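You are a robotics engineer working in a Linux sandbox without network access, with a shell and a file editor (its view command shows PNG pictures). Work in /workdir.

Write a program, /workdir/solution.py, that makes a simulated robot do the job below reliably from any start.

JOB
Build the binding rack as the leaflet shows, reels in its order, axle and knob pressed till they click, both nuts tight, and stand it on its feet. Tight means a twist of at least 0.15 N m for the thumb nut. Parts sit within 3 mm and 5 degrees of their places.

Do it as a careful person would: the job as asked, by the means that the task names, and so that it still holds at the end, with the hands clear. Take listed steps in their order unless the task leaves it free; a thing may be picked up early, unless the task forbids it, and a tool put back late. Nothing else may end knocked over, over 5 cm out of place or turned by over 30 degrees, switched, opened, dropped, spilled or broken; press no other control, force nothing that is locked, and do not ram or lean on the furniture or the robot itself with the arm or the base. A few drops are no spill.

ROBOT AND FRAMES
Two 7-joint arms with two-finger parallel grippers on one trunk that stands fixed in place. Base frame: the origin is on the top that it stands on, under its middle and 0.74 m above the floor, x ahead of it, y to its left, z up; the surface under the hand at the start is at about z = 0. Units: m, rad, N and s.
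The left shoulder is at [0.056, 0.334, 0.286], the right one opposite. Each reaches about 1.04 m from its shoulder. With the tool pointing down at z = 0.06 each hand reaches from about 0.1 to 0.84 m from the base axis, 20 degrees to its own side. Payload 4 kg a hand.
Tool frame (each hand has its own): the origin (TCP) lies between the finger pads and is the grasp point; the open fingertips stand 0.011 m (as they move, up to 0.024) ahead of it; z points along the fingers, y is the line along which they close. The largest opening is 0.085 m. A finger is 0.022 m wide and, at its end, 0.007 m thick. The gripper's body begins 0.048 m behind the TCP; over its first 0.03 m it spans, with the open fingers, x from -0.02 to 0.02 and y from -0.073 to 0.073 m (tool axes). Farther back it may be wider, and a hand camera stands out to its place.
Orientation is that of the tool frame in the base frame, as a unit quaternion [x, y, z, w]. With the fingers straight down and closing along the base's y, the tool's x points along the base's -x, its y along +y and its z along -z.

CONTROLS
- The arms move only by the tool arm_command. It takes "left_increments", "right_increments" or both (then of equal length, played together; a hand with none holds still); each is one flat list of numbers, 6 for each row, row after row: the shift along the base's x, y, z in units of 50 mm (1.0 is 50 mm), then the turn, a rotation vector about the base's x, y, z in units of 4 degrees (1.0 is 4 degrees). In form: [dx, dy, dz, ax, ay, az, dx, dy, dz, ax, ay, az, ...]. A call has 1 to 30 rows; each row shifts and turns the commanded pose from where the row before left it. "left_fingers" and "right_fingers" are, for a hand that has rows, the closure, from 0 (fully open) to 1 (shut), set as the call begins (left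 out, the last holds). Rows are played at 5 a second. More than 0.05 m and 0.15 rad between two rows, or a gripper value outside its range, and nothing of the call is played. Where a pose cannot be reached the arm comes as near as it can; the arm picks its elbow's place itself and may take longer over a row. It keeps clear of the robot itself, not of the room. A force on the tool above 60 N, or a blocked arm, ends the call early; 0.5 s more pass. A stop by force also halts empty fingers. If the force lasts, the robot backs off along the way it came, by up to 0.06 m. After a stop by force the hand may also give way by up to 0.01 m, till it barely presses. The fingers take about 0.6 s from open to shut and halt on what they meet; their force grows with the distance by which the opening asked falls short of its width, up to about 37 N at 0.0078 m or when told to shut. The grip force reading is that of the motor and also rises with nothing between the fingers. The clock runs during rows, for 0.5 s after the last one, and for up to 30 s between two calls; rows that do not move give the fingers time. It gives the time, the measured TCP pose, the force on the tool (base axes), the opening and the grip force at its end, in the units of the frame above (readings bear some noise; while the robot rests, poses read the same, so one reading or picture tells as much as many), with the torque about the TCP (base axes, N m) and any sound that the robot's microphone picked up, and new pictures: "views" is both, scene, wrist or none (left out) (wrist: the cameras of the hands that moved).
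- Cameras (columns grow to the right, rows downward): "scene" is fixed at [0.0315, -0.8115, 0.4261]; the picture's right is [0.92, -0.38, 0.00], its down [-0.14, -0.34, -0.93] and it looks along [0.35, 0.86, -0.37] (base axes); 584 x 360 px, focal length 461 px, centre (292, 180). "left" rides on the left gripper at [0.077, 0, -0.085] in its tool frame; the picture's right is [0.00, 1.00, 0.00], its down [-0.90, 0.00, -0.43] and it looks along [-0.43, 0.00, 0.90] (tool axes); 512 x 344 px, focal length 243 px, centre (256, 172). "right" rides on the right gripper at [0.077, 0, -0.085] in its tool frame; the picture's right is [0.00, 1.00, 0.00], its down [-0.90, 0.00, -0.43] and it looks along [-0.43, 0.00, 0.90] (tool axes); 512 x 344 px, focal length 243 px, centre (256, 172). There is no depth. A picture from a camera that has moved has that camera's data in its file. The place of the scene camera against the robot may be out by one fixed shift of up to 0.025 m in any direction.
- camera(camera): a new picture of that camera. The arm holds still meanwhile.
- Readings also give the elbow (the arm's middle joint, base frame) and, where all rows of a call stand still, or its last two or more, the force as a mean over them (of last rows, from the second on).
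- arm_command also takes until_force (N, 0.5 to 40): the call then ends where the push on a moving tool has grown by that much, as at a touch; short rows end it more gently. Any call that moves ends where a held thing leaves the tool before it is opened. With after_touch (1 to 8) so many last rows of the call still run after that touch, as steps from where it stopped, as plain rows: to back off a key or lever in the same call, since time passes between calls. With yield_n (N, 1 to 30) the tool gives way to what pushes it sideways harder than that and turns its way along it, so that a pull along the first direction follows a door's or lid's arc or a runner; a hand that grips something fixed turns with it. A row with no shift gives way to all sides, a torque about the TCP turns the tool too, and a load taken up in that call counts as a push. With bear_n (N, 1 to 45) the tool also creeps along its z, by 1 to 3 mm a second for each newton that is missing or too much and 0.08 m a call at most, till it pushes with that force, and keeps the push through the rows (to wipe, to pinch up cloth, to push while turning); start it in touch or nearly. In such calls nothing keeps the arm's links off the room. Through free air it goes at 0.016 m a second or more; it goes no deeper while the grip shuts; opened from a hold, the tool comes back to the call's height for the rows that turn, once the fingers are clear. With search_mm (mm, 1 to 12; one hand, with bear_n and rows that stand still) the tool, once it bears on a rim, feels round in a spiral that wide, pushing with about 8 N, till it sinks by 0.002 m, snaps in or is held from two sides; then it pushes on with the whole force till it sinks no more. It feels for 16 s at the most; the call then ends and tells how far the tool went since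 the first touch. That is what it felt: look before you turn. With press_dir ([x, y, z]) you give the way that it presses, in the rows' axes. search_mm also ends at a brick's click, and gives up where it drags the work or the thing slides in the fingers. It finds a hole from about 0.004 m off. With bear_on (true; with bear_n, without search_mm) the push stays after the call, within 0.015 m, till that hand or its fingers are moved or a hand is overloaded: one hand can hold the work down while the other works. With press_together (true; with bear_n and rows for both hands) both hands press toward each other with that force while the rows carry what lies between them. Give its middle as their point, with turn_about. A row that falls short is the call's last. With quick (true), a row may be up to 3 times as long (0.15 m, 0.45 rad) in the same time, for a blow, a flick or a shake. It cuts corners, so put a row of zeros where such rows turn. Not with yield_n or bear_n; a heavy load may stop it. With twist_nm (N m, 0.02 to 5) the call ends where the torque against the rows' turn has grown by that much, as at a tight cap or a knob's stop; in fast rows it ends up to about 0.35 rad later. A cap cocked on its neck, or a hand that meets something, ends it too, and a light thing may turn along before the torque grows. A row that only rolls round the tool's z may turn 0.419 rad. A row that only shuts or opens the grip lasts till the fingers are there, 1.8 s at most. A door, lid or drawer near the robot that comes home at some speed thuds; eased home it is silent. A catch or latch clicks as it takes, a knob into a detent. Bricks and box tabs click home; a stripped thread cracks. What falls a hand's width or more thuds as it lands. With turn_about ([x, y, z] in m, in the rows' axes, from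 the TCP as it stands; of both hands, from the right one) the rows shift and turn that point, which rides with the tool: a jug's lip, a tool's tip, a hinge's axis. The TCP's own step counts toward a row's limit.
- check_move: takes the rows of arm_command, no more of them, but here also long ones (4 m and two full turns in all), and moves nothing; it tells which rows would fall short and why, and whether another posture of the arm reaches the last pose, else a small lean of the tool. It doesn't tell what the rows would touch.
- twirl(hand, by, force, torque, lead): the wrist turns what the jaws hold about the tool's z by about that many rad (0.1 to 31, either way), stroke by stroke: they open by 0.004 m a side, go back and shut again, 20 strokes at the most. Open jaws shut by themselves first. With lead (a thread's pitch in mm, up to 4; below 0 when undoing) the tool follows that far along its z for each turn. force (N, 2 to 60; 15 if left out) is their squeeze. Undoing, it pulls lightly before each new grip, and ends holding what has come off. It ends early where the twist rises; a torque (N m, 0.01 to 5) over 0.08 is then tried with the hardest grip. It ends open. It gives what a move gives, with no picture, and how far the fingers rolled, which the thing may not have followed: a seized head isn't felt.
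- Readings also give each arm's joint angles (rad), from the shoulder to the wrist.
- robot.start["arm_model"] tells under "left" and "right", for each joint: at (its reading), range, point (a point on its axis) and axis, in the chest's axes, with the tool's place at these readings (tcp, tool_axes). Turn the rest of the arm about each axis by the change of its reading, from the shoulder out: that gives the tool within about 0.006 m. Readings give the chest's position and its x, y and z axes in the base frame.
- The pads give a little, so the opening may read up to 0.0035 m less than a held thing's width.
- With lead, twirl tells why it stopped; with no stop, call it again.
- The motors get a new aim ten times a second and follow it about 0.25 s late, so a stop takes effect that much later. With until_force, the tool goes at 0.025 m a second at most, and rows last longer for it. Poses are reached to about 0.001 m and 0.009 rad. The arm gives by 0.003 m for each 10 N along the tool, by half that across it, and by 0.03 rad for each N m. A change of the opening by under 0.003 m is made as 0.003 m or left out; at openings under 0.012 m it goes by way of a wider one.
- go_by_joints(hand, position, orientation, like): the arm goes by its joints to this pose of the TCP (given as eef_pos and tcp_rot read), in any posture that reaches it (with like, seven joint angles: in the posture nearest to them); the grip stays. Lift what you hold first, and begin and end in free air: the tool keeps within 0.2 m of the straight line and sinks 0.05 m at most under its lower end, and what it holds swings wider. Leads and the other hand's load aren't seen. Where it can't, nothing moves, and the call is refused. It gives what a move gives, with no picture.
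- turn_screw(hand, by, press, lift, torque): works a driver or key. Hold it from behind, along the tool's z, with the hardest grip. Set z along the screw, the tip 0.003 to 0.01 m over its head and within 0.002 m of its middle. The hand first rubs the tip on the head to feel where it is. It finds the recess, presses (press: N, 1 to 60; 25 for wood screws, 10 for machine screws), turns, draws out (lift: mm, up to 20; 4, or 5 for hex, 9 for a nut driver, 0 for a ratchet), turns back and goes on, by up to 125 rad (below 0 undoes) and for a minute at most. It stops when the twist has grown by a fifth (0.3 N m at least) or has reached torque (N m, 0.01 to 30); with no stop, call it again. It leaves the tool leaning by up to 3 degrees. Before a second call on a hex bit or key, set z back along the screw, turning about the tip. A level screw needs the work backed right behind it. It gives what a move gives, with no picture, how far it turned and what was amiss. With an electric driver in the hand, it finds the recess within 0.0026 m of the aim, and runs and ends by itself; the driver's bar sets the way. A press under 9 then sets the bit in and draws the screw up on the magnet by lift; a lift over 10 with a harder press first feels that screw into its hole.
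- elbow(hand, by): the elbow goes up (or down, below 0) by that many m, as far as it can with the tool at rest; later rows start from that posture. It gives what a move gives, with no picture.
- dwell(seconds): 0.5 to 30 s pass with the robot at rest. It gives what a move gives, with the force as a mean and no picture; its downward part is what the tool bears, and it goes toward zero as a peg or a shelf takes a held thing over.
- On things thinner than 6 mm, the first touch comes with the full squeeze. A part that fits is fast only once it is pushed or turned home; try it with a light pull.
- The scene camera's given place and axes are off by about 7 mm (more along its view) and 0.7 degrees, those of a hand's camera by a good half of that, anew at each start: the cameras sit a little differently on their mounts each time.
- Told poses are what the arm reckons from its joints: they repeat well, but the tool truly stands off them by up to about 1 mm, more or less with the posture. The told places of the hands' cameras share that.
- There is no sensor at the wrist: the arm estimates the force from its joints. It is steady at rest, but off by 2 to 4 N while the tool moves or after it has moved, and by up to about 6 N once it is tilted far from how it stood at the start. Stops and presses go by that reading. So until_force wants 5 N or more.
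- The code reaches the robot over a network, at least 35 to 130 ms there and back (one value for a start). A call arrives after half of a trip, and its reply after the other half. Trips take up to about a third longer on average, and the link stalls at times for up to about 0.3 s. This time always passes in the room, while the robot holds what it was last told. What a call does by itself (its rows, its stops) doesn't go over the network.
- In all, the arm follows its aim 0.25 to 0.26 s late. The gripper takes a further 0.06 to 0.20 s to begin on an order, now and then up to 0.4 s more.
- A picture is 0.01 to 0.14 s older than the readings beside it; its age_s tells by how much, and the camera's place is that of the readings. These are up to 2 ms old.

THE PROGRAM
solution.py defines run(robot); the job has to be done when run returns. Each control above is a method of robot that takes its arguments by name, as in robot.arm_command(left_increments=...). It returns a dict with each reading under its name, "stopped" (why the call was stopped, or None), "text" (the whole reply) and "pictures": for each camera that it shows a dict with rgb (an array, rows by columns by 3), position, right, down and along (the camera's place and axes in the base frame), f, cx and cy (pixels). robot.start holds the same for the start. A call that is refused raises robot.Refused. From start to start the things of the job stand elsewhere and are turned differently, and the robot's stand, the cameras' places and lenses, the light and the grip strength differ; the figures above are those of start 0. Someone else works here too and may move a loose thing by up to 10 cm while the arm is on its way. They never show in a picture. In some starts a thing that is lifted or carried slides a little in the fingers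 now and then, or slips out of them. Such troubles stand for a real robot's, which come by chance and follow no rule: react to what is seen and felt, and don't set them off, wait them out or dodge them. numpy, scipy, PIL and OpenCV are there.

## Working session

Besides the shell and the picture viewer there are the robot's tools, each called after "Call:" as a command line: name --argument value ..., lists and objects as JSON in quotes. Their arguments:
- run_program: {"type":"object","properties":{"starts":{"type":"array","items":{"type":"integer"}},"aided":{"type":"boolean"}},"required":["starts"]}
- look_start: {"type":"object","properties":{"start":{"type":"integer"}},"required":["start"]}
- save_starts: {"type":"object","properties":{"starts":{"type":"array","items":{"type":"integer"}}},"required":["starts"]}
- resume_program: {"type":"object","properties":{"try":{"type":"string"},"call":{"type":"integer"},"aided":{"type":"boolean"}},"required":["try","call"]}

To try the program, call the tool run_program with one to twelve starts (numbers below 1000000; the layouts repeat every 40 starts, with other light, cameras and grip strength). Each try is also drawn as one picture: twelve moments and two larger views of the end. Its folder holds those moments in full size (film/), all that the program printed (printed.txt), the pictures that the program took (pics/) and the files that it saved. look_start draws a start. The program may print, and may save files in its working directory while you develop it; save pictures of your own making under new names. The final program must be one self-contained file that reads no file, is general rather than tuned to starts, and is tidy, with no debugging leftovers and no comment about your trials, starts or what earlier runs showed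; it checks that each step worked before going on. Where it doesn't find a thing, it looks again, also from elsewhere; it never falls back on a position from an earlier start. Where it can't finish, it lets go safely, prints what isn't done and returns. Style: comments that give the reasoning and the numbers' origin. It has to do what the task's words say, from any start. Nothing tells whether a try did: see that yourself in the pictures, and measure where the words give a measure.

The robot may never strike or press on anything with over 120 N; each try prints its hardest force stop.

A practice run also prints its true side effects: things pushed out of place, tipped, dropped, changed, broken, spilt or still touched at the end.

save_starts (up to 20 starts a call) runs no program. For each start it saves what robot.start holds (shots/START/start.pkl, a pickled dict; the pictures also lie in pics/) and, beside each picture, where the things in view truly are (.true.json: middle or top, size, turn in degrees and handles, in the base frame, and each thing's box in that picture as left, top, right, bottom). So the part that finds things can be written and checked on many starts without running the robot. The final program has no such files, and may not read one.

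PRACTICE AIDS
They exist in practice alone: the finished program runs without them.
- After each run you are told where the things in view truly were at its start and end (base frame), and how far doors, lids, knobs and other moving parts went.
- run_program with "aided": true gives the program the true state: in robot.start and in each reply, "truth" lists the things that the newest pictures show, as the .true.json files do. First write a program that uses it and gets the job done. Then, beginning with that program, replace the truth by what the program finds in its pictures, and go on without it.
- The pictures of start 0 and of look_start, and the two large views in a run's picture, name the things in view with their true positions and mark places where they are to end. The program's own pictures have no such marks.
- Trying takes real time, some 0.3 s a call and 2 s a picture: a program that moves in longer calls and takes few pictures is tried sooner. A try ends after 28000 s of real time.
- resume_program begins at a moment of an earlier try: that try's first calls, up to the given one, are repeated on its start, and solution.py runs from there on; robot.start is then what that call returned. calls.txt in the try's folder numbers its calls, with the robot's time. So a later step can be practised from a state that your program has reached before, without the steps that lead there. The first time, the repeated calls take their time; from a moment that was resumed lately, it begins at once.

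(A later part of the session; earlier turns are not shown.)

Call:
run_program --starts '[8]' --aided true

```text
start 8: the program ran to its end; ended at 152 s after 52 calls; force stops 0; side effects: none; picture: runs/027_start8/film.png
truly, at the start (base frame, m): rack frame middle [0.266, 0.158, 0.107], turned 26.0 degrees; spacer ring middle [0.403, 0.218, 0.005], turned 127.0 degrees; binding reel middle [0.374, -0.188, 0.015], turned 164.0 degrees; spacer ring middle [0.283, 0.007, 0.005], turned -178.0 degrees; binding reel middle [0.333, -0.318, 0.015], turned -140.0 degrees; spacer ring middle [0.223, 0.041, 0.005], turned 94.0 degrees; binding reel middle [0.09, -0.217, 0.015], turned 108.0 degrees; spacer ring middle [0.227, -0.01, 0.005], turned 66.0 degrees; binding reel middle [0.43, -0.281, 0.015], turned -37.0 degrees; spacer ring middle [0.283, -0.096, 0.005], turned -142.0 degrees; rail sleeve middle [0.426, 0.468, 0.06], turned -109.0 degrees; rail sleeve middle [0.41, 0.42, 0.06], turned -109.0 degrees; rail sleeve middle [0.394, 0.373, 0.06], turned -109.0 degrees; rail sleeve middle [0.378, 0.326, 0.06], turned -109.0 degrees; end cheek middle [0.218, 0.501, 0.007], turned -62.0 degrees; reel axle middle [0.443, 0.518, 0.11], turned -109.0 degrees
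truly, at the end (base frame, m): rack frame middle [0.266, 0.158, 0.107], turned 26.0 degrees; spacer ring middle [0.403, 0.218, 0.005], turned 127.0 degrees; binding reel middle [0.374, -0.188, 0.015], turned 164.0 degrees; spacer ring middle [0.283, 0.007, 0.005], turned -178.0 degrees; binding reel middle [0.333, -0.318, 0.015], turned -140.0 degrees; binding reel middle [0.09, -0.217, 0.015], turned 108.0 degrees; binding reel middle [0.43, -0.281, 0.015], turned -37.0 degrees; spacer ring middle [0.283, -0.096, 0.005], turned -142.0 degrees; rail sleeve middle [0.426, 0.468, 0.06], turned -109.0 degrees; rail sleeve middle [0.41, 0.42, 0.06], turned -109.0 degrees; rail sleeve middle [0.394, 0.373, 0.06], turned -109.0 degrees; rail sleeve middle [0.378, 0.326, 0.06], turned -109.0 degrees; end cheek middle [0.218, 0.501, 0.007], turned -62.0 degrees; reel axle middle [0.443, 0.518, 0.11], turned -109.0 degrees; thumb nut middle [0.024, 0.219, 0.007], turned 123.0 degrees; axle knob middle [0.374, 0.008, 0.01], turned 0.0 degrees
-0.16 -0.16 -0.57  1.81  0.21  1.52  0.58] 2.5
 b1 ok [-0.16 -0.16 -0.57  1.81  0.21  1.52  0.58] -> [ 0.41 -0.18 -1.2   2.09  0.41  1.28  1.18] 2.5
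 b2 ok [ 0.41 -0.18 -1.2   2.09  0.41  1.28  1.18] -> [-0.1  -0.09 -1.51  2.19  0.65  1.1   1.18] 2.1
var (0, 0.2, 0, 0, 0, 0, 0) ok [-0.1  -0.09 -1.51  2.19  0.65  1.1   1.18] -> [-0.78  0.06  0.01  1.53  0.    1.75  0.01] 4.7
 b0 ok [-0.78  0.06  0.01  1.53  0.    1.75  0.01] -> [-0.16 -0.16 -0.57  1.81  0.21  1.52  0.59] 2.5
 b1 ok [-0.16 -0.16 -0.57  1.81  0.21  1.52  0.59] -> [ 0.41 -0.18 -1.19  2.09  0.41  1.28  1.18] 2.5
 b2 ok [ 0.41 -0.18 -1.19  2.09  0.41  1.28  1.18] -> [-0.12 -0.1  -1.53  2.18  0.65  1.1   1.18] 2.1
var (0, -0.2, 0, 0, 0, 0, 0) ok [-0.12 -0.1  -1.53  2.18  0.65  1.1   1.18] -> [-0.78 -0.34  0.    1.53  0.    1.75 -0.  ] 4.7
 b0 ok [-0.78 -0.34  0.    1.53  0.    1.75 -0.  ] -> [-0.18 -0.16 -0.59  1.81  0.21  1.51  0.6 ] 2.6
 b1 ok [-0.18 -0.16 -0.59  1.81  0.21  1.51  0.6 ] -> [ 0.42 -0.18 -1.19  2.09  0.41  1.28  1.17] 2.5
 b2 ok [ 0.42 -0.18 -1.19  2.09  0.41  1.28  1.17] -> [-0.13 -0.09 -1.53  2.18  0.65  1.11  1.18] 2.1
var (0.3, 0, -0.3, 0, 0, 0, 0) ok [-0.13 -0.09 -1.53  2.18  0.65  1.11  1.18] -> [-0.5  -0.14 -0.3   1.53  0.    1.75  0.01] 4.1
 b0 ok [-0.5  -0.14 -0.3   1.53  0.    1.75  0.01] -> [-0.15 -0.16 -0.56  1.81  0.21  1.52  0.59] 2.5
 b1 ok [-0.15 -0.16 -0.56  1.81  0.21  1.52  0.59] -> [ 0.41 -0.17 -1.2   2.09  0.42  1.28  1.17] 2.5
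 b2 ok [ 0.41 -0.17 -1.2   2.09  0.42  1.28  1.17] -> [-0.1  -0.09 -1.52  2.18  0.65  1.11  1.18] 2.1
var (0, 0, 0, 0, 0, -0.2, 0) ok [-0.1  -0.09 -1.52  2.18  0.65  1.11  1.18] -> [-0.82 -0.14 -0.02  1.53 -0.    1.56  0.01] 4.7
 b0 ok [-0.82 -0.14 -0.02  1.53 -0.    1.56  0.01] -> [-0.2  -0.17 -0.6   1.82  0.2   1.51  0.6 ] 2.6
 b1 ok [-0.2  -0.17 -0.6   1.82  0.2   1.51  0.6 ] -> [ 0.42 -0.18 -1.18  2.09  0.41  1.28  1.19] 2.5
 b2 ok [ 0.42 -0.18 -1.18  2.09  0.41  1.28  1.19] -> [-0.1  -0.09 -1.51  2.18  0.65  1.1   1.18] 2.1
nolike ok [-0.1  -0.09 -1.51  2.18  0.65  1.1   1.18] -> [-1.15 -0.14 -0.29  1.52 -0.04  1.75  0.07] 3.9
 b0 ok [-1.15 -0.14 -0.29  1.52 -0.04  1.75  0.07] -> [-0.19 -0.17 -0.59  1.81  0.2   1.51  0.61] 3.3
 b1 ok [-0.19 -0.17 -0.59  1.81  0.2   1.51  0.61] -> [ 0.42 -0.17 -1.2   2.09  0.42  1.28  1.17] 2.5
 b2 ok [ 0.42 -0.17 -1.2   2.09  0.42  1.28  1.17] -> [-0.12 -0.09 -1.53  2.18  0.65  1.11  1.18] 2.1
narrow ok [-0.12 -0.09 -1.53  2.18  0.65  1.11  1.18] -> [-0.77 -0.14  0.02  1.53  0.    1.75  0.  ] 4.7
```

```bash
cd /workdir && ls && wc -l src/*.py && cat build.sh && cat src/a_head.py src/b_arm.py
```

```text
build.sh
exp
lib.py
mock.py
off.py
pics
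py
resume.sh
runs
shots
solution.py
src
src_old1
start0
summ.py
tmp
tools.py
   170 src/a_head.py
   330 src/b_arm.py
   191 src/c_things.py
    97 src/d_view.py
   235 src/e_motion.py
   122 src/f_fit.py
   247 src/g_find.py
   140 src/h_look.py
   283 src/i_handle.py
   212 src/j_rack.py
   237 src/k_job.py
  2264 total
#!/bin/bash
# build.sh [extra files]: library + extras -> solution.py ; library alone -> lib.py
cd /workdir; cat src/*.py > lib.py; cat lib.py "$@" > solution.py
"""Build the binding rack that the leaflet shows, and stand it on its feet.

The rack is built lying on its fixed cheek, with the axle and both rods upright, so that
every part goes on from above. The hands' cameras find the parts; each part is measured
again before it is taken and, in the fingers, before it is put on. Spacers, reels and
sleeves are carried all the way down to their seats by a hand that leans clear of the
shaft. The controller does not know the room, so postures and paths are planned here.

Units are m, rad and N, in the robot's base frame, unless a name or comment says degrees.
"""
import contextlib
import functools
import itertools

import cv2
import numpy as np
from scipy.optimize import least_squares
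from scipy.spatial.transform import Rotation

# ------------------------------------------------------------------ the kit, as measured
# A cheek is a T: a foot bar with a round-ended stem. Its own frame has the origin under
# the axle hole, x along the bar, y up the stem and z through the board.
BOARD = 0.014
BAR_HALF, BAR_TOP, FOOT = 0.072, -0.056, -0.092
STEM_HALF, STEM_TOP = 0.022, 0.026
RODS = np.array([[-0.052, -0.074, 0.0], [0.052, -0.074, 0.0]])
ROD_R, AXLE_R = 0.003, 0.005
TIP_Z = 0.215                    # where the rods and the seated axle end
AXLE_LENGTH, AXLE_STUB, COLLAR_R, COLLAR_H = 0.213, 0.012, 0.009, 0.003
# Outer radius, height and bore radius of the turned parts.
TURNED = {'reel': (0.028, 0.030, 0.006), 'spacer': (0.0115, 0.010, 0.006),
          'sleeve': (0.009, 0.087, 0.0038), 'nut': (0.013, 0.013, 0.003),
          'knob': (0.013, 0.020, 0.0), 'axle': (AXLE_R, AXLE_LENGTH, 0.0),
          'rod': (ROD_R, TIP_Z, 0.0)}
# Radius by which their lower and upper rims are rounded.
ROUNDINGS = {'reel': (0.001, 0.001), 'spacer': (0.0005, 0.0005), 'nut': (0.0008, 0.0008), 'knob': (0.0003, 0.0045)}
# The holder is a board with a socket for the axle and four pegs for the sleeves, along x.
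HOLDER_HALF, HOLDER_H, PEG_TOP = (0.1275, 0.030), 0.016, 0.040
SOCKET_X, PEG_XS = -0.100, (-0.047, 0.003, 0.053, 0.103)
# The leaflet is an A3 sheet on a stand; the bench stands in a corner of the room.
LEAFLET_W, LEAFLET_H, LEAFLET_SLOPE = 0.420, 0.297, np.radians(60)
BENCH_DEPTH, BENCH_WIDTH = 0.79, 1.17
# Where its view from above shows the four reels, from the fixed cheek to the knob.
LEAFLET_REELS = [(0.088 + 0.0193 * k, 0.044, 0) for k in range(4)]
# Hue (degrees) of each reel against the grey bench.
REEL_HUES = {'red': 0, 'yellow': 43, 'teal': 175, 'purple': 270}

HANDS = ('left', 'right')
X, Y, Z = np.eye(3)


class Trouble(Exception):
    """A step did not work out; the message says what was seen or felt."""


class NoRoom(Trouble):
    """Nothing can be moved to give the hands more room."""


# ------------------------------------------------------------------------------ geometry
def unit(v):
    v = np.asarray(v, float)
    return v / np.maximum(np.linalg.norm(v, axis=-1, keepdims=True), 1e-12)


def turn(axis, angle):
    """Rotation matrices about one axis, for one angle or an array of them."""
    angle = np.asarray(angle, float)[..., None, None]
    x, y, z = axis
    k = np.array([[0, -z, y], [z, 0, -x], [-y, x, 0]], float)
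    return np.eye(3) + np.sin(angle) * k + (1 - np.cos(angle)) * (k @ k)


def from_rotvec(v):
    return Rotation.from_rotvec(v).as_matrix()


def to_rotvec(R):
    return Rotation.from_matrix(R).as_rotvec()


def swing(a, b):
    """The smallest rotation that takes direction a to direction b."""
    axis = np.cross(unit(a), unit(b))
    return from_rotvec(unit(axis) * np.arctan2(np.linalg.norm(axis), unit(a) @ unit(b)))


def wrap(angle):
    return (angle + np.pi) % (2 * np.pi) - np.pi


def heading(v):
    return float(np.arctan2(v[1], v[0]))


def level(angle):
    """The level unit vector with this heading."""
    return np.array([np.cos(angle), np.sin(angle), 0.0])


def flat(v):
    return np.array([v[0], v[1], 0.0])


class Pose:
    """A place p and axes R (as columns). a @ b is pose b, given in a, seen from outside a."""

    def __init__(self, p=(0, 0, 0), R=None):
        self.p = np.array(p, float)
        self.R = np.eye(3) if R is None else np.array(R, float)

    def __matmul__(self, other):
        return Pose(self.at(other.p), self.R @ other.R)

    def inverse(self):
        return Pose(-self.R.T @ self.p, self.R.T)

    def at(self, local):
        return np.asarray(local, float) @ self.R.T + self.p

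    def local(self, point):
        return (np.asarray(point, float) - self.p) @ self.R

    def moved(self, shift):
        return Pose(self.p + shift, self.R)

    def raised(self, dz):
        return self.moved(dz * Z)

    def toward(self, other, share):
        return Pose(self.p + share * (other.p - self.p),
                    from_rotvec(share * to_rotvec(other.R @ self.R.T)) @ self.R)

    def distance(self, other):
        """Shift and turn between two poses."""
        return np.linalg.norm(other.p - self.p), np.linalg.norm(to_rotvec(other.R @ self.R.T))

    @property
    def yaw(self):
        return heading(self.R[:, 0])


def lying(point, yaw=0.0):
    return Pose(point, turn(Z, yaw))


def tool_axes(side, lean=0.0):
    """Fingers down, camera on the given heading, the hand leaning over to the camera's side."""
    return turn(Z, side) @ turn(Y, lean) @ np.diag([1.0, -1.0, -1.0])


def line(a, b, spacing):
    a, b = np.asarray(a, float), np.asarray(b, float)
    return np.linspace(a, b, max(2, int(np.ceil(np.linalg.norm(b - a) / spacing)) + 1))


def balls(points, radius):
    """Obstacles are sets of spheres: rows of x, y, z and radius."""
    points = np.asarray(points, float).reshape(-1, 3)
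    return np.column_stack([points, np.broadcast_to(radius, len(points))])


def slab_balls(x0, x1, y0, y1, height):
    """Spheres that fill a board lying on z = 0; they bulge out of it by about 2 mm."""
    r = height / 2
    xs = line([x0 + r], [x1 - r], 1.6 * r)[:, 0]
    ys = line([y0 + r], [y1 - r], 1.6 * r)[:, 0]
    return balls([(x, y, r) for x in xs for y in ys], r + 0.002)


# ------------------------------------------------------------------- the robot's own body
FULL_OPENING = 0.085
FINGER_HALF = 0.011
CAMERA_AT = np.array([0.077, 0.0, -0.085])
CAMERA_ALONG = unit([-0.43, 0.0, 0.90])


def finger_reach(opening):
    """How far the fingertips stand ahead of the TCP.

    Each finger swings on a 57 mm link; this gives the stated 11 mm open and 24 mm shut.
    """
    return -0.032 + np.sqrt(0.0568 ** 2 - (opening / 2 - 0.0054) ** 2)


def box(x0, x1, y0, y1, z0, z1, pose=None):
    """A box as its middle's pose and half sizes."""
    low, high = np.minimum([x0, y0, z0], [x1, y1, z1]), np.maximum([x0, y0, z0], [x1, y1, z1])
    return (pose or Pose()) @ Pose((low + high) / 2), (high - low) / 2


def box_corners(pose, half):
    return pose.at(np.array(list(itertools.product((-1, 1), repeat=3))) * half)


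def hand_boxes(opening):
    """The hand in the tool frame, measured in the other hand's pictures; fingers first."""
    tip, gap = finger_reach(opening), opening / 2
    wide = 0.064 + 0.13 * opening
    fingers = [box(-FINGER_HALF, FINGER_HALF, s * gap, s * (gap + 0.014), tip - 0.038, tip)
               for s in (-1, 1)]
    knuckles = [box(-0.019, 0.019, s * (gap + 0.002), s * (gap + 0.033), tip - 0.062, tip - 0.038)
                for s in (-1, 1)]
    return fingers + knuckles + [
        box(-0.020, 0.020, -wide, wide, -0.098, tip - 0.062),     # palm and linkage
        box(-0.038, 0.038, -0.038, 0.038, -0.170, -0.098),        # motor housing
        box(-0.053, -0.027, -0.018, 0.018, -0.116, -0.079),       # box opposite the camera
        box(0.035, 0.092, -0.022, 0.022, -0.122, -0.080),         # camera and its strut
        box(0.092, 0.100, -0.022, 0.022, -0.110, -0.090),
        box(0.030, 0.082, -0.047, 0.047, -0.165, -0.133)]         # wrist module


# The camera mast between the arms: its foot, the bracket on it and the pole leaning back.
MAST = np.vstack([
    balls([0.028 * level(a) + z * Z for a in np.arange(8) * np.pi / 4 for z in (0.02, 0.05)], 0.024),
    balls([(x, y, 0.088) for x in np.linspace(-0.075, 0.05, 8) for y in (-0.018, 0.018)], 0.019),
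    balls(line([0, 0, 0.1], [-0.2, 0, 0.73], 0.025), 0.026),
    balls(line([-0.2, 0, 0.73], [-0.17, 0, 0.9], 0.05), 0.07)])


class Arm:
    """Kinematics of one arm. All methods take arrays of postures or poses."""

    # Spheres along the links, as (from joint, to joint, share of the way, radius).
    LINKS = np.array([(1, 3, s, 0.052) for s in np.linspace(0.3, 0.85, 6)] + [(1, 3, 1, 0.062)]
                     + [(3, 5, s, 0.048) for s in np.linspace(0.15, 0.85, 6)] + [(3, 5, 1, 0.054)]
                     + [(5, 6, s, 0.043) for s in np.linspace(0.25, 0.85, 4)])
    # The controller swings the elbow by itself as a rolling joint passes about 2.5 rad.
    # Short of that, and of the other joints' ends, it moves the joints as little as it can.
    LOW = np.array([-2.75, -2.1, -2.5, 0.2, -2.5, -1.97, -2.5])
    HIGH = np.array([2.75, 2.1, 2.5, 2.47, 2.5, 1.97, 2.5])

    def __init__(self, start, hand):
        model = start['arm_model'][hand]
        chest = Pose(start['chest position'], np.array(start['chest axes']).T)
        self.points = chest.at(model['point'])
        self.axes = unit(np.array(model['axis']) @ chest.R.T)
        self.tool = Pose(chest.at(model['tcp']),
                         Rotation.from_matrix(chest.R @ np.array(model['tool_axes']).T).as_matrix())
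        # Restate the model for the upright arm, where all readings are zero.
        self.points, self.axes, p, R = self.forward(-np.array(model['at']))
        self.tool = Pose(p, R)
        self.signs = np.sign([self.axes[i, 1 if i % 2 else 2] for i in range(7)])
        self.shoulder = np.append(self.points[0, :2], self.points[1, 2])
        self.upper, self.fore, self.hand = np.diff(np.append(self.points[[1, 3, 5], 2], p[2]))
        self.column = np.vstack([balls(line(flat(self.shoulder), self.shoulder, 0.025), 0.051),
                                 balls(self.shoulder, 0.068)])

    def forward(self, q):
        """Joint places, joint axes and the tool's p and R."""
        q = np.asarray(q, float)
        R = np.broadcast_to(np.eye(3), q.shape[:-1] + (3, 3))
        shift = np.zeros(q.shape[:-1] + (3,))
        points, axes = [], []
        for i in range(7):
            points.append(R @ self.points[i] + shift)
            axes.append(R @ self.axes[i])
            R = R @ turn(self.axes[i], q[..., i])
            shift = points[-1] - R @ self.points[i]
        return np.stack(points, -2), np.stack(axes, -2), R @ self.tool.p + shift, R @ self.tool.R

    def follow(self, q, p, R, rounds=3):
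        """The postures nearest to q with the tool at p, R, and whether they get there."""
        for step in range(rounds + 1):
            points, axes, p_now, R_now = self.forward(q)
            error = np.hstack([p - p_now, to_rotvec(R @ R_now.transpose(0, 2, 1))])
            if step == rounds:
                return q, np.abs(error).max(1) < 0.001
            J = np.concatenate([np.cross(axes, p_now[:, None] - points), axes], axis=2)
            change = J @ np.linalg.solve(J.transpose(0, 2, 1) @ J + 1e-5 * np.eye(6), error[..., None])
            q = q + np.clip(change[..., 0], -0.4, 0.4)

    def inverse(self, p, R, swivel, wrist):
        """Postures with the elbow swung by swivel from its top, for a wrist bend of sign wrist.

        The closed form for a ball shoulder and wrist is off by the links' 12 mm side
        steps, which follow() then takes out.
        """
        def roll_bend_roll(M, sign):
            return np.stack([np.arctan2(sign * M[:, 1, 2], sign * M[:, 0, 2]),
                             sign * np.arccos(np.clip(M[:, 2, 2], -1, 1)),
                             np.arctan2(sign * M[:, 2, 1], -sign * M[:, 2, 0])], 1)

        reach = p - R[:, :, 2] * self.hand - self.shoulder
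        along = unit(reach)
        span = np.clip(np.linalg.norm(reach, axis=1), 0.15, self.upper + self.fore - 1e-4)
        bend = np.arccos((span ** 2 - self.upper ** 2 - self.fore ** 2) / (2 * self.upper * self.fore))
        ahead = (self.upper ** 2 - self.fore ** 2 + span ** 2) / (2 * span)
        up = unit(Z - along * along[:, 2:])
        out = np.cos(swivel)[:, None] * up + np.sin(swivel)[:, None] * np.cross(up, along)
        link = unit(along * ahead[:, None] + out * np.sqrt(self.upper ** 2 - ahead ** 2)[:, None])
        hinge = unit(np.cross(link, along)) * self.signs[3]
        upper = np.stack([np.cross(hinge, link), hinge, link], 2)
        a, b = roll_bend_roll(upper, 1), roll_bend_roll(upper, -1)
        shoulder = np.where(((a ** 2).sum(1) <= (b ** 2).sum(1))[:, None], a, b)
        fore = upper @ turn(Y, bend * self.signs[3])
        rest = roll_bend_roll(fore.transpose(0, 2, 1) @ R @ self.tool.R.T, wrist)
        q = np.column_stack([shoulder, bend * self.signs[3], rest]) * self.signs
        return self.follow(q, p, R, rounds=4)

    def within(self, q):
        return ((q > self.LOW) & (q < self.HIGH)).all(-1)

    @staticmethod
    def strain(q):
        """A cost for nearness to the joints' ends, a straight elbow and a straight wrist."""
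        q = np.abs(q)
        return ((np.maximum(q[..., [0, 2, 4, 6]] - 1.9, 0) ** 2).sum(-1) * 2
                + np.maximum(q[..., 3] - 2.3, 0) * 3 + np.maximum(0.6 - q[..., 3], 0) * 3
                + np.maximum(q[..., 5] - 1.8, 0) * 3 + np.maximum(0.45 - q[..., 5], 0) * 4)

    def link_balls(self, joints):
        """Middles of the LINKS spheres, from the joint places."""
        a, b = (joints[..., self.LINKS[:, k].astype(int), :] for k in (0, 1))
        return a + (b - a) * self.LINKS[:, 2:3]

    def body(self, q, opening):
        """The whole arm as an obstacle for the other one."""
        joints, _, p, R = self.forward(q)
        wide = 0.03 + opening / 4
        hand = [((0, 0, -0.12), 0.055), ((0.07, 0, -0.10), 0.04), ((0.05, 0.025, -0.15), 0.04),
                ((0.05, -0.025, -0.15), 0.04), ((0, wide, -0.06), 0.04), ((0, -wide, -0.06), 0.04),
                ((0, opening / 2, 0), 0.03), ((0, -opening / 2, 0), 0.03)]
        return np.vstack([self.column, balls(self.link_balls(joints), self.LINKS[:, 3]),
                          balls(Pose(p, R).at([c for c, _ in hand]), [r for _, r in hand])])


class Room:
    """What one arm has to keep clear of, and with what in its hand.

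    Clearances are what is left beyond a margin: 3 mm for the hand, whose place is known
    to about 1 mm, 15 mm for the links, and 12 mm more toward the robot itself, where the
    controller would step in. A load has none, since it may lie close by its neighbours.
    """
    FAR = 0.06

    def __init__(self, arm, things, robot_parts, corner, floor, opening, load, mates):
        """load is a list of boxes in the tool frame. It and the fingers may come as near as
        they like to the bench and to the spheres in mates."""
        self.arm, self.corner, self.floor = arm, corner, floor
        margin = np.array([0, 0, 0, 0.012])
        self.cloud = np.vstack([mates, things, robot_parts + margin])
        for_hand = np.vstack([self.cloud, arm.column + margin]) + (0, 0, 0, 0.003)
        for_load = np.vstack([things, robot_parts, arm.column]) - (0, 0, 0, 0.002)
        self.boxes = [(pose, half, k < 2, for_hand[len(mates) * (k < 2):].astype(np.float32))
                      for k, (pose, half) in enumerate(hand_boxes(opening))]
        self.boxes += [(pose, half, True, for_load.astype(np.float32)) for pose, half in load]

    def hand_clearance(self, p, R):
        clear = np.full(len(p), self.FAR)
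        for pose, half, may_touch, cloud in self.boxes:
            centres, radii = cloud[:, :3], cloud[:, 3]
            middle, axes = p + R @ pose.p, R @ pose.R
            spread = np.abs(axes) @ half
            above = middle[:, 2] - spread[:, 2] - self.floor
            above = np.where(above > -0.002, self.FAR, above) if may_touch and not self.floor \
                else above - 0.008
            clear = np.minimum(clear, np.minimum(
                above, (self.corner - middle[:, :2] - spread[:, :2]).min(1) - 0.015))
            middle = middle.astype(np.float32)
            apart = (middle ** 2).sum(1)[:, None] + (centres ** 2).sum(1) - 2 * middle @ centres.T
            i, j = np.nonzero(apart < (np.linalg.norm(half) + radii + self.FAR / 2) ** 2)
            beyond = np.abs(np.einsum('nij,ni->nj', axes[i], centres[j] - middle[i])) - half
            gap = np.linalg.norm(np.maximum(beyond, 0), axis=1) + np.minimum(beyond.max(1), 0)
            np.minimum.at(clear, i, gap - radii[j])
        return clear

    def link_clearance(self, joints):
        middles = self.arm.link_balls(joints)
        radii = self.arm.LINKS[:, 3] + 0.015
        walls = np.minimum((self.corner - middles[..., :2]).min(-1), middles[..., 2] - self.floor)
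        # The upper arm's root cannot shun a wall that stands close by the shoulder.
        root = np.where(np.arange(len(radii)) < 3, 0.015, 0)
        clear = (walls - radii + root).min(-1)
        cloud = self.cloud[self.cloud[:, 2] + self.cloud[:, 3] > middles[..., 2].min() - 0.12]
        centres = cloud[:, :3].astype(np.float32)
        for k, radius in enumerate(radii):
            middle = middles[:, k].astype(np.float32)
            apart = (middle ** 2).sum(1)[:, None] + (centres ** 2).sum(1) - 2 * middle @ centres.T
            clear = np.minimum(clear, (np.sqrt(np.maximum(apart, 0)) - cloud[:, 3]).min(1) - radius)
        return np.minimum(clear, self.FAR)

    def line_clearance(self, p, R):
        """The hand's least clearance along each of the lines that sample_lines gives."""
        return self.hand_clearance(p.reshape(-1, 3), R.reshape(-1, 3, 3)).reshape(p.shape[:2]).min(1)

    def clearance(self, q):
        joints, _, p, R = self.arm.forward(q)
        return np.minimum(self.hand_clearance(p, R), self.link_clearance(joints))

    def postures(self, options, q_now):
        """Rank ways to run through a few tool poses in straight lines.

        options is a list of (cost, poses), all with equally many poses. Gives a list of
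        (cost, option's index, postures at the first and the last pose), the best first.
        """
        p, R = sample_lines([poses for _, poses in options])
        steps, clear = p.shape[1], self.line_clearance(p, R)
        tries = np.array(list(itertools.product(
            np.flatnonzero(clear > 0), np.radians([0, -12, 12, -25, 25, -45, 45]), (1, -1))))
        if not len(tries):
            return []
        index, swivel = tries[:, 0].astype(int), tries[:, 1]
        q, good = self.arm.inverse(p[index, 0], R[index, 0], swivel, tries[:, 2])
        first, strain, links = q.copy(), np.zeros(len(q)), np.full(len(q), self.FAR)
        alive = np.flatnonzero(good & self.arm.within(q))
        for step in range(steps):
            if not len(alive):
                return []
            new, good = self.arm.follow(q[alive], p[index[alive], step], R[index[alive], step], 2)
            good &= self.arm.within(new) & (np.abs(new - q[alive]).max(1) < 0.45)
            q[alive] = new
            strain[alive] = np.maximum(strain[alive], self.arm.strain(new))
            if step % 2 == 0 or step == steps - 1:
                links[alive] = np.minimum(links[alive], self.link_clearance(self.arm.forward(new)[0]))
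            alive = alive[good & (links[alive] > 0)]
        cost = (np.array([c for c, _ in options])[index] + strain + 0.4 * np.abs(swivel)
                + 80 * np.maximum(0.015 - clear[index], 0) + 30 * np.maximum(0.035 - links, 0)
                + 0.15 * np.abs(first - q_now).max(1) + 0.03 * np.abs(first - q_now).sum(1))
        return [(cost[k], index[k], first[k], q[k]) for k in alive[np.argsort(cost[alive])]]

    def path(self, q0, q1):
        """Postures that lead from q0 to q1 in straight joint moves, or None.

        The way keeps 15 mm beyond the margins, less only as near an end as is needed there.
        """
        ends = np.array([q0, q1])
        end_clear, end_p = self.clearance(ends), self.arm.forward(ends)[2]

        def free(a, b):
            q = np.linspace(a, b, 3 + int(np.abs(b - a).max() / 0.04))
            _, _, p, R = self.arm.forward(q)
            if (R[:, 2, 2] > -0.25).any():
                return False
            ramp = end_clear - 0.002 + 0.1 * np.linalg.norm(p[:, None] - end_p, axis=2)
            need = np.minimum(ramp.min(1), 0.015)
            return all((self.clearance(q[part]) >= need[part]).all()
                       for part in (slice(2, None, 5), slice(None)) if len(q[part]))

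        if free(q0, q1):
            return [q1]
        # Detours run through postures above the two ends and above places between them.
        rng = np.random.default_rng(0)
        share = np.r_[np.repeat([0.0, 1.0], 24), rng.uniform(0.1, 0.9, 72)][:, None]
        q = q0 + share * (q1 - q0)
        _, _, p, R = self.arm.forward(q)
        shift = rng.normal(0, 0.06, p.shape) * rng.uniform(0, 1.5, (len(p), 1))
        shift[:, 2] = rng.uniform(0.04, np.maximum(0.5 - p[:, 2], 0.1))
        upright = np.cross(R[:, :, 2], -Z) * rng.uniform(0, 1, (len(p), 1)) ** 2
        for part in np.linspace(0.2, 1, 5):
            q, good = self.arm.follow(q, p + part * shift, from_rotvec(part * upright) @ R)
        q = q[good & (np.abs(q) < self.arm.HIGH + 0.05).all(1)]
        q = q[self.clearance(q) > min(0.015, end_clear.max())] if len(q) else q
        nodes = np.vstack([ends, q])
        length = np.linalg.norm(nodes[:, None] - nodes, axis=2) + 0.4
        length[0, 1] = length[1, 0] = np.inf
        checked = set()
        for _ in range(400):
            route = shortest_route(length)
            if route is None:
                break
            for a, b in zip(route, route[1:]):
                if (a, b) not in checked and not free(nodes[a], nodes[b]):
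                    length[a, b] = length[b, a] = np.inf
                    break
                checked.add((a, b))
            else:
                return list(nodes[route[1:]])
        return None


def shortest_route(length):
    """The shortest chain of nodes from 0 to 1 in a matrix of lengths, or None."""
    best, before = length[0].copy(), np.zeros(len(length), int)
    for _ in range(4):
        through = best[:, None] + length
        better = through.min(0) < best
        before[better], best[better] = through.argmin(0)[better], through.min(0)[better]
    if not np.isfinite(best[1]):
        return None
    route = [1]
    while route[0] != 0:
        route.insert(0, before[route[0]])
    return route


def sample_lines(chains):
    """p and R at most 15 mm and 0.12 rad apart along each chain of poses."""
    p = np.array([[pose.p for pose in chain] for chain in chains])
    R = np.array([[pose.R for pose in chain] for chain in chains])
    all_p, all_R = [p[:, 0]], [R[:, 0]]
    for k in range(p.shape[1] - 1):
        shift, spin = p[:, k + 1] - p[:, k], to_rotvec(R[:, k + 1] @ R[:, k].transpose(0, 2, 1))
        steps = max(np.linalg.norm(shift, axis=1).max() / 0.015, np.linalg.norm(spin, axis=1).max() / 0.12)
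        for share in np.linspace(0, 1, int(steps) + 2)[1:]:
            all_p.append(p[:, k] + share * shift)
            all_R.append(from_rotvec(share * spin) @ R[:, k])
    return np.stack(all_p, 1), np.stack(all_R, 1)
```

```bash
cd /workdir && cat src/c_things.py src/d_view.py
```

```text
# ------------------------------------------------------------------ the things on the bench
def circle(radius, count, middle=(0, 0, 0)):
    """Points of a level circle, and their outward normals."""
    normals = np.array([level(a) for a in (np.arange(count) + 0.5) * 2 * np.pi / count])
    return middle + radius * normals, normals


def border(corners, spacing):
    """Points along a level, anticlockwise polygon, clear of its corners, and their normals."""
    points, normals = [], []
    for a, b in zip(corners, np.roll(corners, -1, axis=0)):
        count = max(1, int(np.linalg.norm(b - a) / spacing))
        points += [a + (b - a) * share for share in (np.arange(count) + 1) / (count + 1)]
        normals += [np.cross(unit(b - a), Z)] * count
    return np.array(points), np.array(normals)


def cylinder_outline(eye, radius, bottom, top, roundings=(0, 0)):
    """The silhouette of an upright cylinder: points, tangents and directions out of it."""
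    rim, normals = circle(radius, 12 + int(radius / 0.001))
    faces_eye = ((eye - rim) * normals).sum(1) > 0
    points, tangents, out = [], [], []
    for z, up, rounding in zip((bottom, top), (-1, 1), roundings):
        # It runs along a rim where just one of the two faces there shows.
        shows = faces_eye != (up * (eye[2] - z) > 0)
        tangents.append(np.cross(Z, normals[shows]))
        out.append(normals[shows] + up * Z)
        # On a rounded rim, it runs where the ray grazes the rounding.
        core = rim[shows] + z * Z - rounding * out[-1]
        grazed = unit(np.cross(tangents[-1], core - eye))
        points.append(core + rounding * grazed * np.sign((grazed * out[-1]).sum(1, keepdims=True)))
    if np.hypot(*eye[:2]) > 1.5 * radius:
        zs = line([bottom], [top], 0.005)[1:-1]
        for sign in (-1, 1):
            normal = level(heading(eye) + sign * np.arccos(radius / np.hypot(*eye[:2])))
            points.append(radius * normal + zs * Z)
            tangents.append(np.tile(Z, (len(zs), 1)))
            out.append(np.tile(normal, (len(zs), 1)))
    return np.vstack(points), np.vstack(tangents), np.vstack(out)


CHEEK_SHAPE = np.array(
    [(-STEM_HALF, BAR_TOP, 0), (-BAR_HALF, BAR_TOP, 0), (-BAR_HALF, FOOT, 0), (BAR_HALF, FOOT, 0),
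     (BAR_HALF, BAR_TOP, 0), (STEM_HALF, BAR_TOP, 0)]
    + [(STEM_HALF * np.cos(a), STEM_TOP * np.sin(a), 0) for a in np.linspace(0, np.pi, 13)])
HOLDER_SHAPE = np.array([(-1, -1, 0), (1, -1, 0), (1, 1, 0), (-1, 1, 0)]) * [*HOLDER_HALF, 0]
# The sheet's own frame (x to the right, y up the page) on its stand, which faces along -x.
SHEET = Pose((0, 0, 0.007), np.column_stack([-Y, turn(Y, -LEAFLET_SLOPE) @ X, turn(Y, -LEAFLET_SLOPE) @ Z]))
SHEET_SHAPE = np.array([(-0.5, 0, 0), (0.5, 0, 0), (0.5, 1, 0), (-0.5, 1, 0)]) * [LEAFLET_W, LEAFLET_H, 0]
BOARDS = {'frame': (CHEEK_SHAPE, BOARD), 'cheek': (CHEEK_SHAPE, BOARD), 'holder': (HOLDER_SHAPE, HOLDER_H)}
HOLES = {'frame': [(0 * Z, 0.0042)], 'cheek': [(0 * Z, 0.006)] + [(rod, 0.0038) for rod in RODS], 'holder': []}
AXLE_PIECES = [(COLLAR_R, AXLE_STUB, AXLE_STUB + COLLAR_H), (AXLE_R, AXLE_STUB + COLLAR_H, AXLE_LENGTH)]
HOLDER_SEATS = [('axle', Pose((SOCKET_X, 0, HOLDER_H - AXLE_STUB)))] + [
    ('sleeve', Pose((x, 0, HOLDER_H))) for x in PEG_XS]
SMALL_PARTS = {'spacer': 5, 'nut': 2, 'knob': 1}


@functools.cache
def own_balls(kind):
    """Spheres that fill a thing, in its own frame."""
    if kind == 'leaflet':
        # The sheet rises from its foot along x; its stand fills the room behind it.
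        sheet = [SHEET.at((x, y, -0.010)) for y in np.linspace(0.008, LEAFLET_H - 0.008, 14)
                 for x in np.linspace(-1, 1, 19) * (LEAFLET_W / 2 - 0.01)]
        stand = [(x, y, z) for y in (-0.195, 0.195) for z in np.arange(0.015, 0.24, 0.028)
                 for x in np.arange(0.04 + z / np.tan(LEAFLET_SLOPE), 0.21, 0.028)]
        return balls(sheet + stand, 0.018)
    if kind == 'holder':
        (x, y), pegs = HOLDER_HALF, [(x, 0, z) for x in PEG_XS for z in np.arange(0.02, PEG_TOP, 0.006)]
        return np.vstack([slab_balls(-x, x, -y, y, HOLDER_H), balls(pegs, 0.004)])
    if kind in BOARDS:
        rods = [balls(line(rod + BOARD * Z, rod + (TIP_Z - 0.002) * Z, 0.006), ROD_R + 0.0005)
                for rod in RODS if kind == 'frame']
        return np.vstack([slab_balls(-BAR_HALF, BAR_HALF, FOOT, BAR_TOP, BOARD),
                          slab_balls(-STEM_HALF, STEM_HALF, BAR_TOP - 0.01, STEM_TOP, BOARD)] + rods)
    radius, height, _ = TURNED[kind]
    if height > 3 * radius:
        return balls(line(0.6 * radius * Z, (height - 0.6 * radius) * Z, radius), 1.08 * radius)
    r = min(height / 2, 0.008)
    return np.vstack([balls(circle(radius - r, int(4 * radius / r), z * Z)[0], r + 0.001)
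                      for z in np.unique([r, height / 2, height - r])]
                     + [balls(height / 2 * Z, min(radius, height / 2))])


class Thing:
    """A part, the holder or the leaflet. Its origin is on its underside, with z up.

    A thing that sits on another one rides with it: its seat is then its pose on that carrier.
    """

    def __init__(self, kind, pose, colour=None):
        self.kind, self.colour = kind, colour
        self.name = f'{colour} {kind}' if colour else kind
        self.carrier, self.seat, self.riders = None, pose, []
        self.lost = False            # it is not where the pose says
        self.turned = 0.0            # how far a nut has been screwed on
        self.gripped = None          # the fingers' opening when they took it

    @property
    def pose(self):
        return self.carrier.pose @ self.seat if self.carrier else self.seat

    @pose.setter
    def pose(self, pose):
        self.seat = self.carrier.pose.inverse() @ pose if self.carrier else pose

    def put_on(self, carrier, seat):
        """Make it a rider of a carrier, or (None) a loose thing again."""
        if self.carrier:
            self.carrier.riders.remove(self)
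        if carrier:
            carrier.riders.append(self)
        self.carrier, self.seat = carrier, seat

    @property
    def height(self):
        return {**BOARDS, **TURNED, 'leaflet': (0, 0)}[self.kind][1]

    @property
    def middle(self):
        return self.pose.at((0, (FOOT + STEM_TOP) / 2 * (self.kind in ('frame', 'cheek')), self.height / 2))

    @property
    def fallen(self):
        return abs(self.pose.R[2, 2]) < 0.5

    def balls(self):
        own = own_balls(self.kind)
        return balls(self.pose.at(own[:, :3]), own[:, 3])

    def boxes(self, pose):
        """Boxes round it and its riders, for it standing at this pose."""
        if self.kind in BOARDS:
            top = TIP_Z if self.kind == 'frame' else BOARD
            own = [box(-BAR_HALF, BAR_HALF, FOOT, BAR_TOP, 0, BOARD, pose),
                   box(-STEM_HALF, STEM_HALF, BAR_TOP, STEM_TOP, 0, BOARD, pose)]
            own += [box(x - ROD_R, x + ROD_R, y - ROD_R, y + ROD_R, 0, top, pose) for x, y, _ in RODS]
        else:
            # Two crossed boxes hug a round part better than one.
            r = TURNED[self.kind][0]
            own = [box(-r, r, -0.7 * r, 0.7 * r, 0, self.height, pose),
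                   box(-0.7 * r, 0.7 * r, -r, r, 0, self.height, pose)]
        return own + [b for rider in self.riders for b in rider.boxes(pose @ rider.seat)]

    def outline(self, eye):
        """The edges that show from eye: points, tangents and directions out of the thing."""
        pose = self.pose
        eye = pose.local(eye)
        if self.kind == 'leaflet':
            points, out = border(SHEET_SHAPE, 0.01)
            points, tangents, out = SHEET.at(points), np.cross(Z, out) @ SHEET.R.T, out @ SHEET.R.T
        elif self.kind in BOARDS:
            # A board's sides lie in shade or in light, so only its top face has sure edges.
            points, out = border(BOARDS[self.kind][0], 0.005)
            for middle, radius in HOLES[self.kind] * (not self.riders and not self.carrier):
                rim, normals = circle(radius, 10, middle)
                points, out = np.vstack([points, rim]), np.vstack([out, -normals])
            points = points + self.height * Z * (eye[2] > 0)
            tangents = np.cross(Z, out)
        else:
            pieces = AXLE_PIECES if self.kind == 'axle' else [
                (TURNED[self.kind][0], 0, self.height, ROUNDINGS.get(self.kind, (0, 0)))]
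            points, tangents, out = map(np.vstack, zip(*(cylinder_outline(eye, *p) for p in pieces)))
            if self.kind == 'reel':
                # The tape is wound narrower than the flanges, so only their rims count.
                rims = tangents[:, 2] == 0
                points, tangents, out = points[rims], tangents[rims], out[rims]
            if self.kind == 'axle' and not self.fallen:
                # The shaft hides the far part of the collar. Its own sides, steel against
                # grey, are too vague to outvote the collar, so only their ends count.
                behind = (points @ flat(eye) < 0) & (np.abs(points @ level(heading(eye) + np.pi / 2)) < 0.007)
                up = points[:, 2] - AXLE_STUB - COLLAR_H
                keep = np.where(up > 0, (up < 0.03) | (points[:, 2] > AXLE_LENGTH - 0.015), ~behind)
                points, tangents, out = points[keep], tangents[keep], out[keep]
        return pose.at(points), tangents @ pose.R.T, out @ pose.R.T


def spheres_of(things):
    return np.vstack([thing.balls() for thing in things] + [np.zeros((0, 4))])


@contextlib.contextmanager
def supposing(thing, pose):
    """Think of a thing as being somewhere else for a moment."""
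    seat, thing.pose = thing.seat, pose
    try:
        yield
    finally:
        thing.seat = seat


# ------------------------------------------------------------------------------- pictures
class View:
    """One picture, with the camera's true pose and what hides parts of it.

    mount is this camera's error on its mount (shift and turn in its own axes). It is shared
    between the camera's views, so calibrating it corrects them all.
    """

    def __init__(self, picture, mount, tool, opening, robot_parts):
        self.rgb = picture['rgb']
        self.smooth = cv2.GaussianBlur(self.rgb.astype(np.float32), (0, 0), 0.7)
        axes = np.array([picture['right'], picture['down'], picture['along']]).T
        self.told = Pose(picture['position'], Rotation.from_matrix(axes).as_matrix())
        self.f, self.centre = picture['f'], np.array([picture['cx'], picture['cy']]) - 0.5
        self.mount, self.tool, self.opening, self.robot_parts = mount, tool, opening, robot_parts

    @property
    def camera(self):
        return self.told @ Pose(self.mount[:3], from_rotvec(self.mount[3:]))

    def project(self, points):
        local = self.camera.local(points)
        return self.centre + self.f * local[..., :2] / np.maximum(local[..., 2:], 1e-3)

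    def at_height(self, pixels, z):
        """Where the rays through these pixels meet a level plane."""
        camera, pixels = self.camera, np.asarray(pixels, float)
        rays = np.concatenate([(pixels - self.centre) / self.f, np.ones_like(pixels[..., :1])], -1) @ camera.R.T
        return camera.p + rays * (z - camera.p[2]) / np.minimum(rays[..., 2:], -1e-3)

    def sample(self, points, image=None):
        """Colours at a two-dimensional array of points."""
        return read(self.smooth if image is None else image, self.project(points))

    def sees(self, points, blockers=None, border=3):
        """Which points are in the picture and not behind the fingers, the robot or blockers."""
        shape, points = np.shape(points)[:-1], np.reshape(points, (-1, 3))
        pixels, eye = self.project(points), self.camera.p
        seen = ((pixels > border) & (pixels < np.array(self.rgb.shape[1::-1]) - 1 - border)).all(1)
        inside = np.flatnonzero(seen)
        start = self.tool.local(eye)
        span = self.tool.local(points[inside]) - start
        span[np.abs(span) < 1e-9] = 1e-9
        for pose, half in hand_boxes(self.opening)[:5]:
            a, b = (pose.p - half - 0.0015 - start) / span, (pose.p + half + 0.0015 - start) / span
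            enter, leave = np.minimum(a, b).max(1), np.maximum(a, b).min(1)
            seen[inside[(enter < leave) & (enter < 1) & (leave > 0)]] = False
        spheres = self.robot_parts if blockers is None else np.vstack([self.robot_parts, blockers])
        rays, to_spheres = (points[inside] - eye).astype(np.float32), (spheres[:, :3] - eye).astype(np.float32)
        lengths = np.linalg.norm(rays, axis=1, keepdims=True)
        along = rays / lengths @ to_spheres.T
        limit = np.sqrt(np.maximum((to_spheres ** 2).sum(1) - spheres[:, 3] ** 2, 0)).astype(np.float32)
        seen[inside[((along > limit) & (along < lengths)).any(1)]] = False
        return seen.reshape(shape)


def read(image, pixels):
    pixels = np.clip(pixels, -1e4, 1e4).astype(np.float32)
    return cv2.remap(image, pixels[..., 0], pixels[..., 1], cv2.INTER_LINEAR, borderMode=cv2.BORDER_REPLICATE)


def plane_grid(xs, ys, z=0.0):
    """Points of a level grid: x along the rows' index, y along the columns'."""
    return np.stack([*np.meshgrid(xs, ys, indexing='ij'), np.full((len(xs), len(ys)), z)], -1)


def hsv(colours):
    """Hue in degrees (red lies at 0, from -60 up), saturation and brightness."""
    colours = np.asarray(colours, np.float32)
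    h, s, v = cv2.cvtColor(colours.reshape(-1, 1, 3), cv2.COLOR_RGB2HSV).reshape(-1, 3).T
    return (a.reshape(colours.shape[:-1]) for a in (np.where(h > 315, h - 360, h), s, v))


def find_corner(views):
    """x of the wall ahead and y of the wall on the left (None where not seen).

    Both run along the base's axes, and show as lines where grey bench meets brown panelling.
    """
    cell = 0.005
    xs, ys = np.arange(-0.1, 0.9, cell), np.arange(-0.7, 0.95, cell)
    grid, votes = plane_grid(xs, ys), [np.zeros(len(xs)), np.zeros(len(ys))]
    for view in views:
        hue, saturation, bright = hsv(view.sample(grid))
        seen = view.sees(grid)
        bench = seen & (saturation < 0.35) & (bright > 30)
        wall = seen & (saturation > 0.55) & (hue > 5) & (hue < 42)
        for axis in (0, 1):
            edge = np.all([np.roll(bench, k, axis) for k in (1, 3, 6)]
                          + [np.roll(wall, -k, axis) for k in (1, 3, 6, 15)], axis=0)
            votes[axis] += edge.sum(1 - axis)
    corner = []
    for values, count, least in zip((xs, ys), votes, (0.6, 0.36)):
        count = np.convolve(count * (values > least) * (values < values[-16]), [1, 1, 1], 'same')
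        corner.append(values[count.argmax()] if count.max() > 20 else None)
    return corner
```

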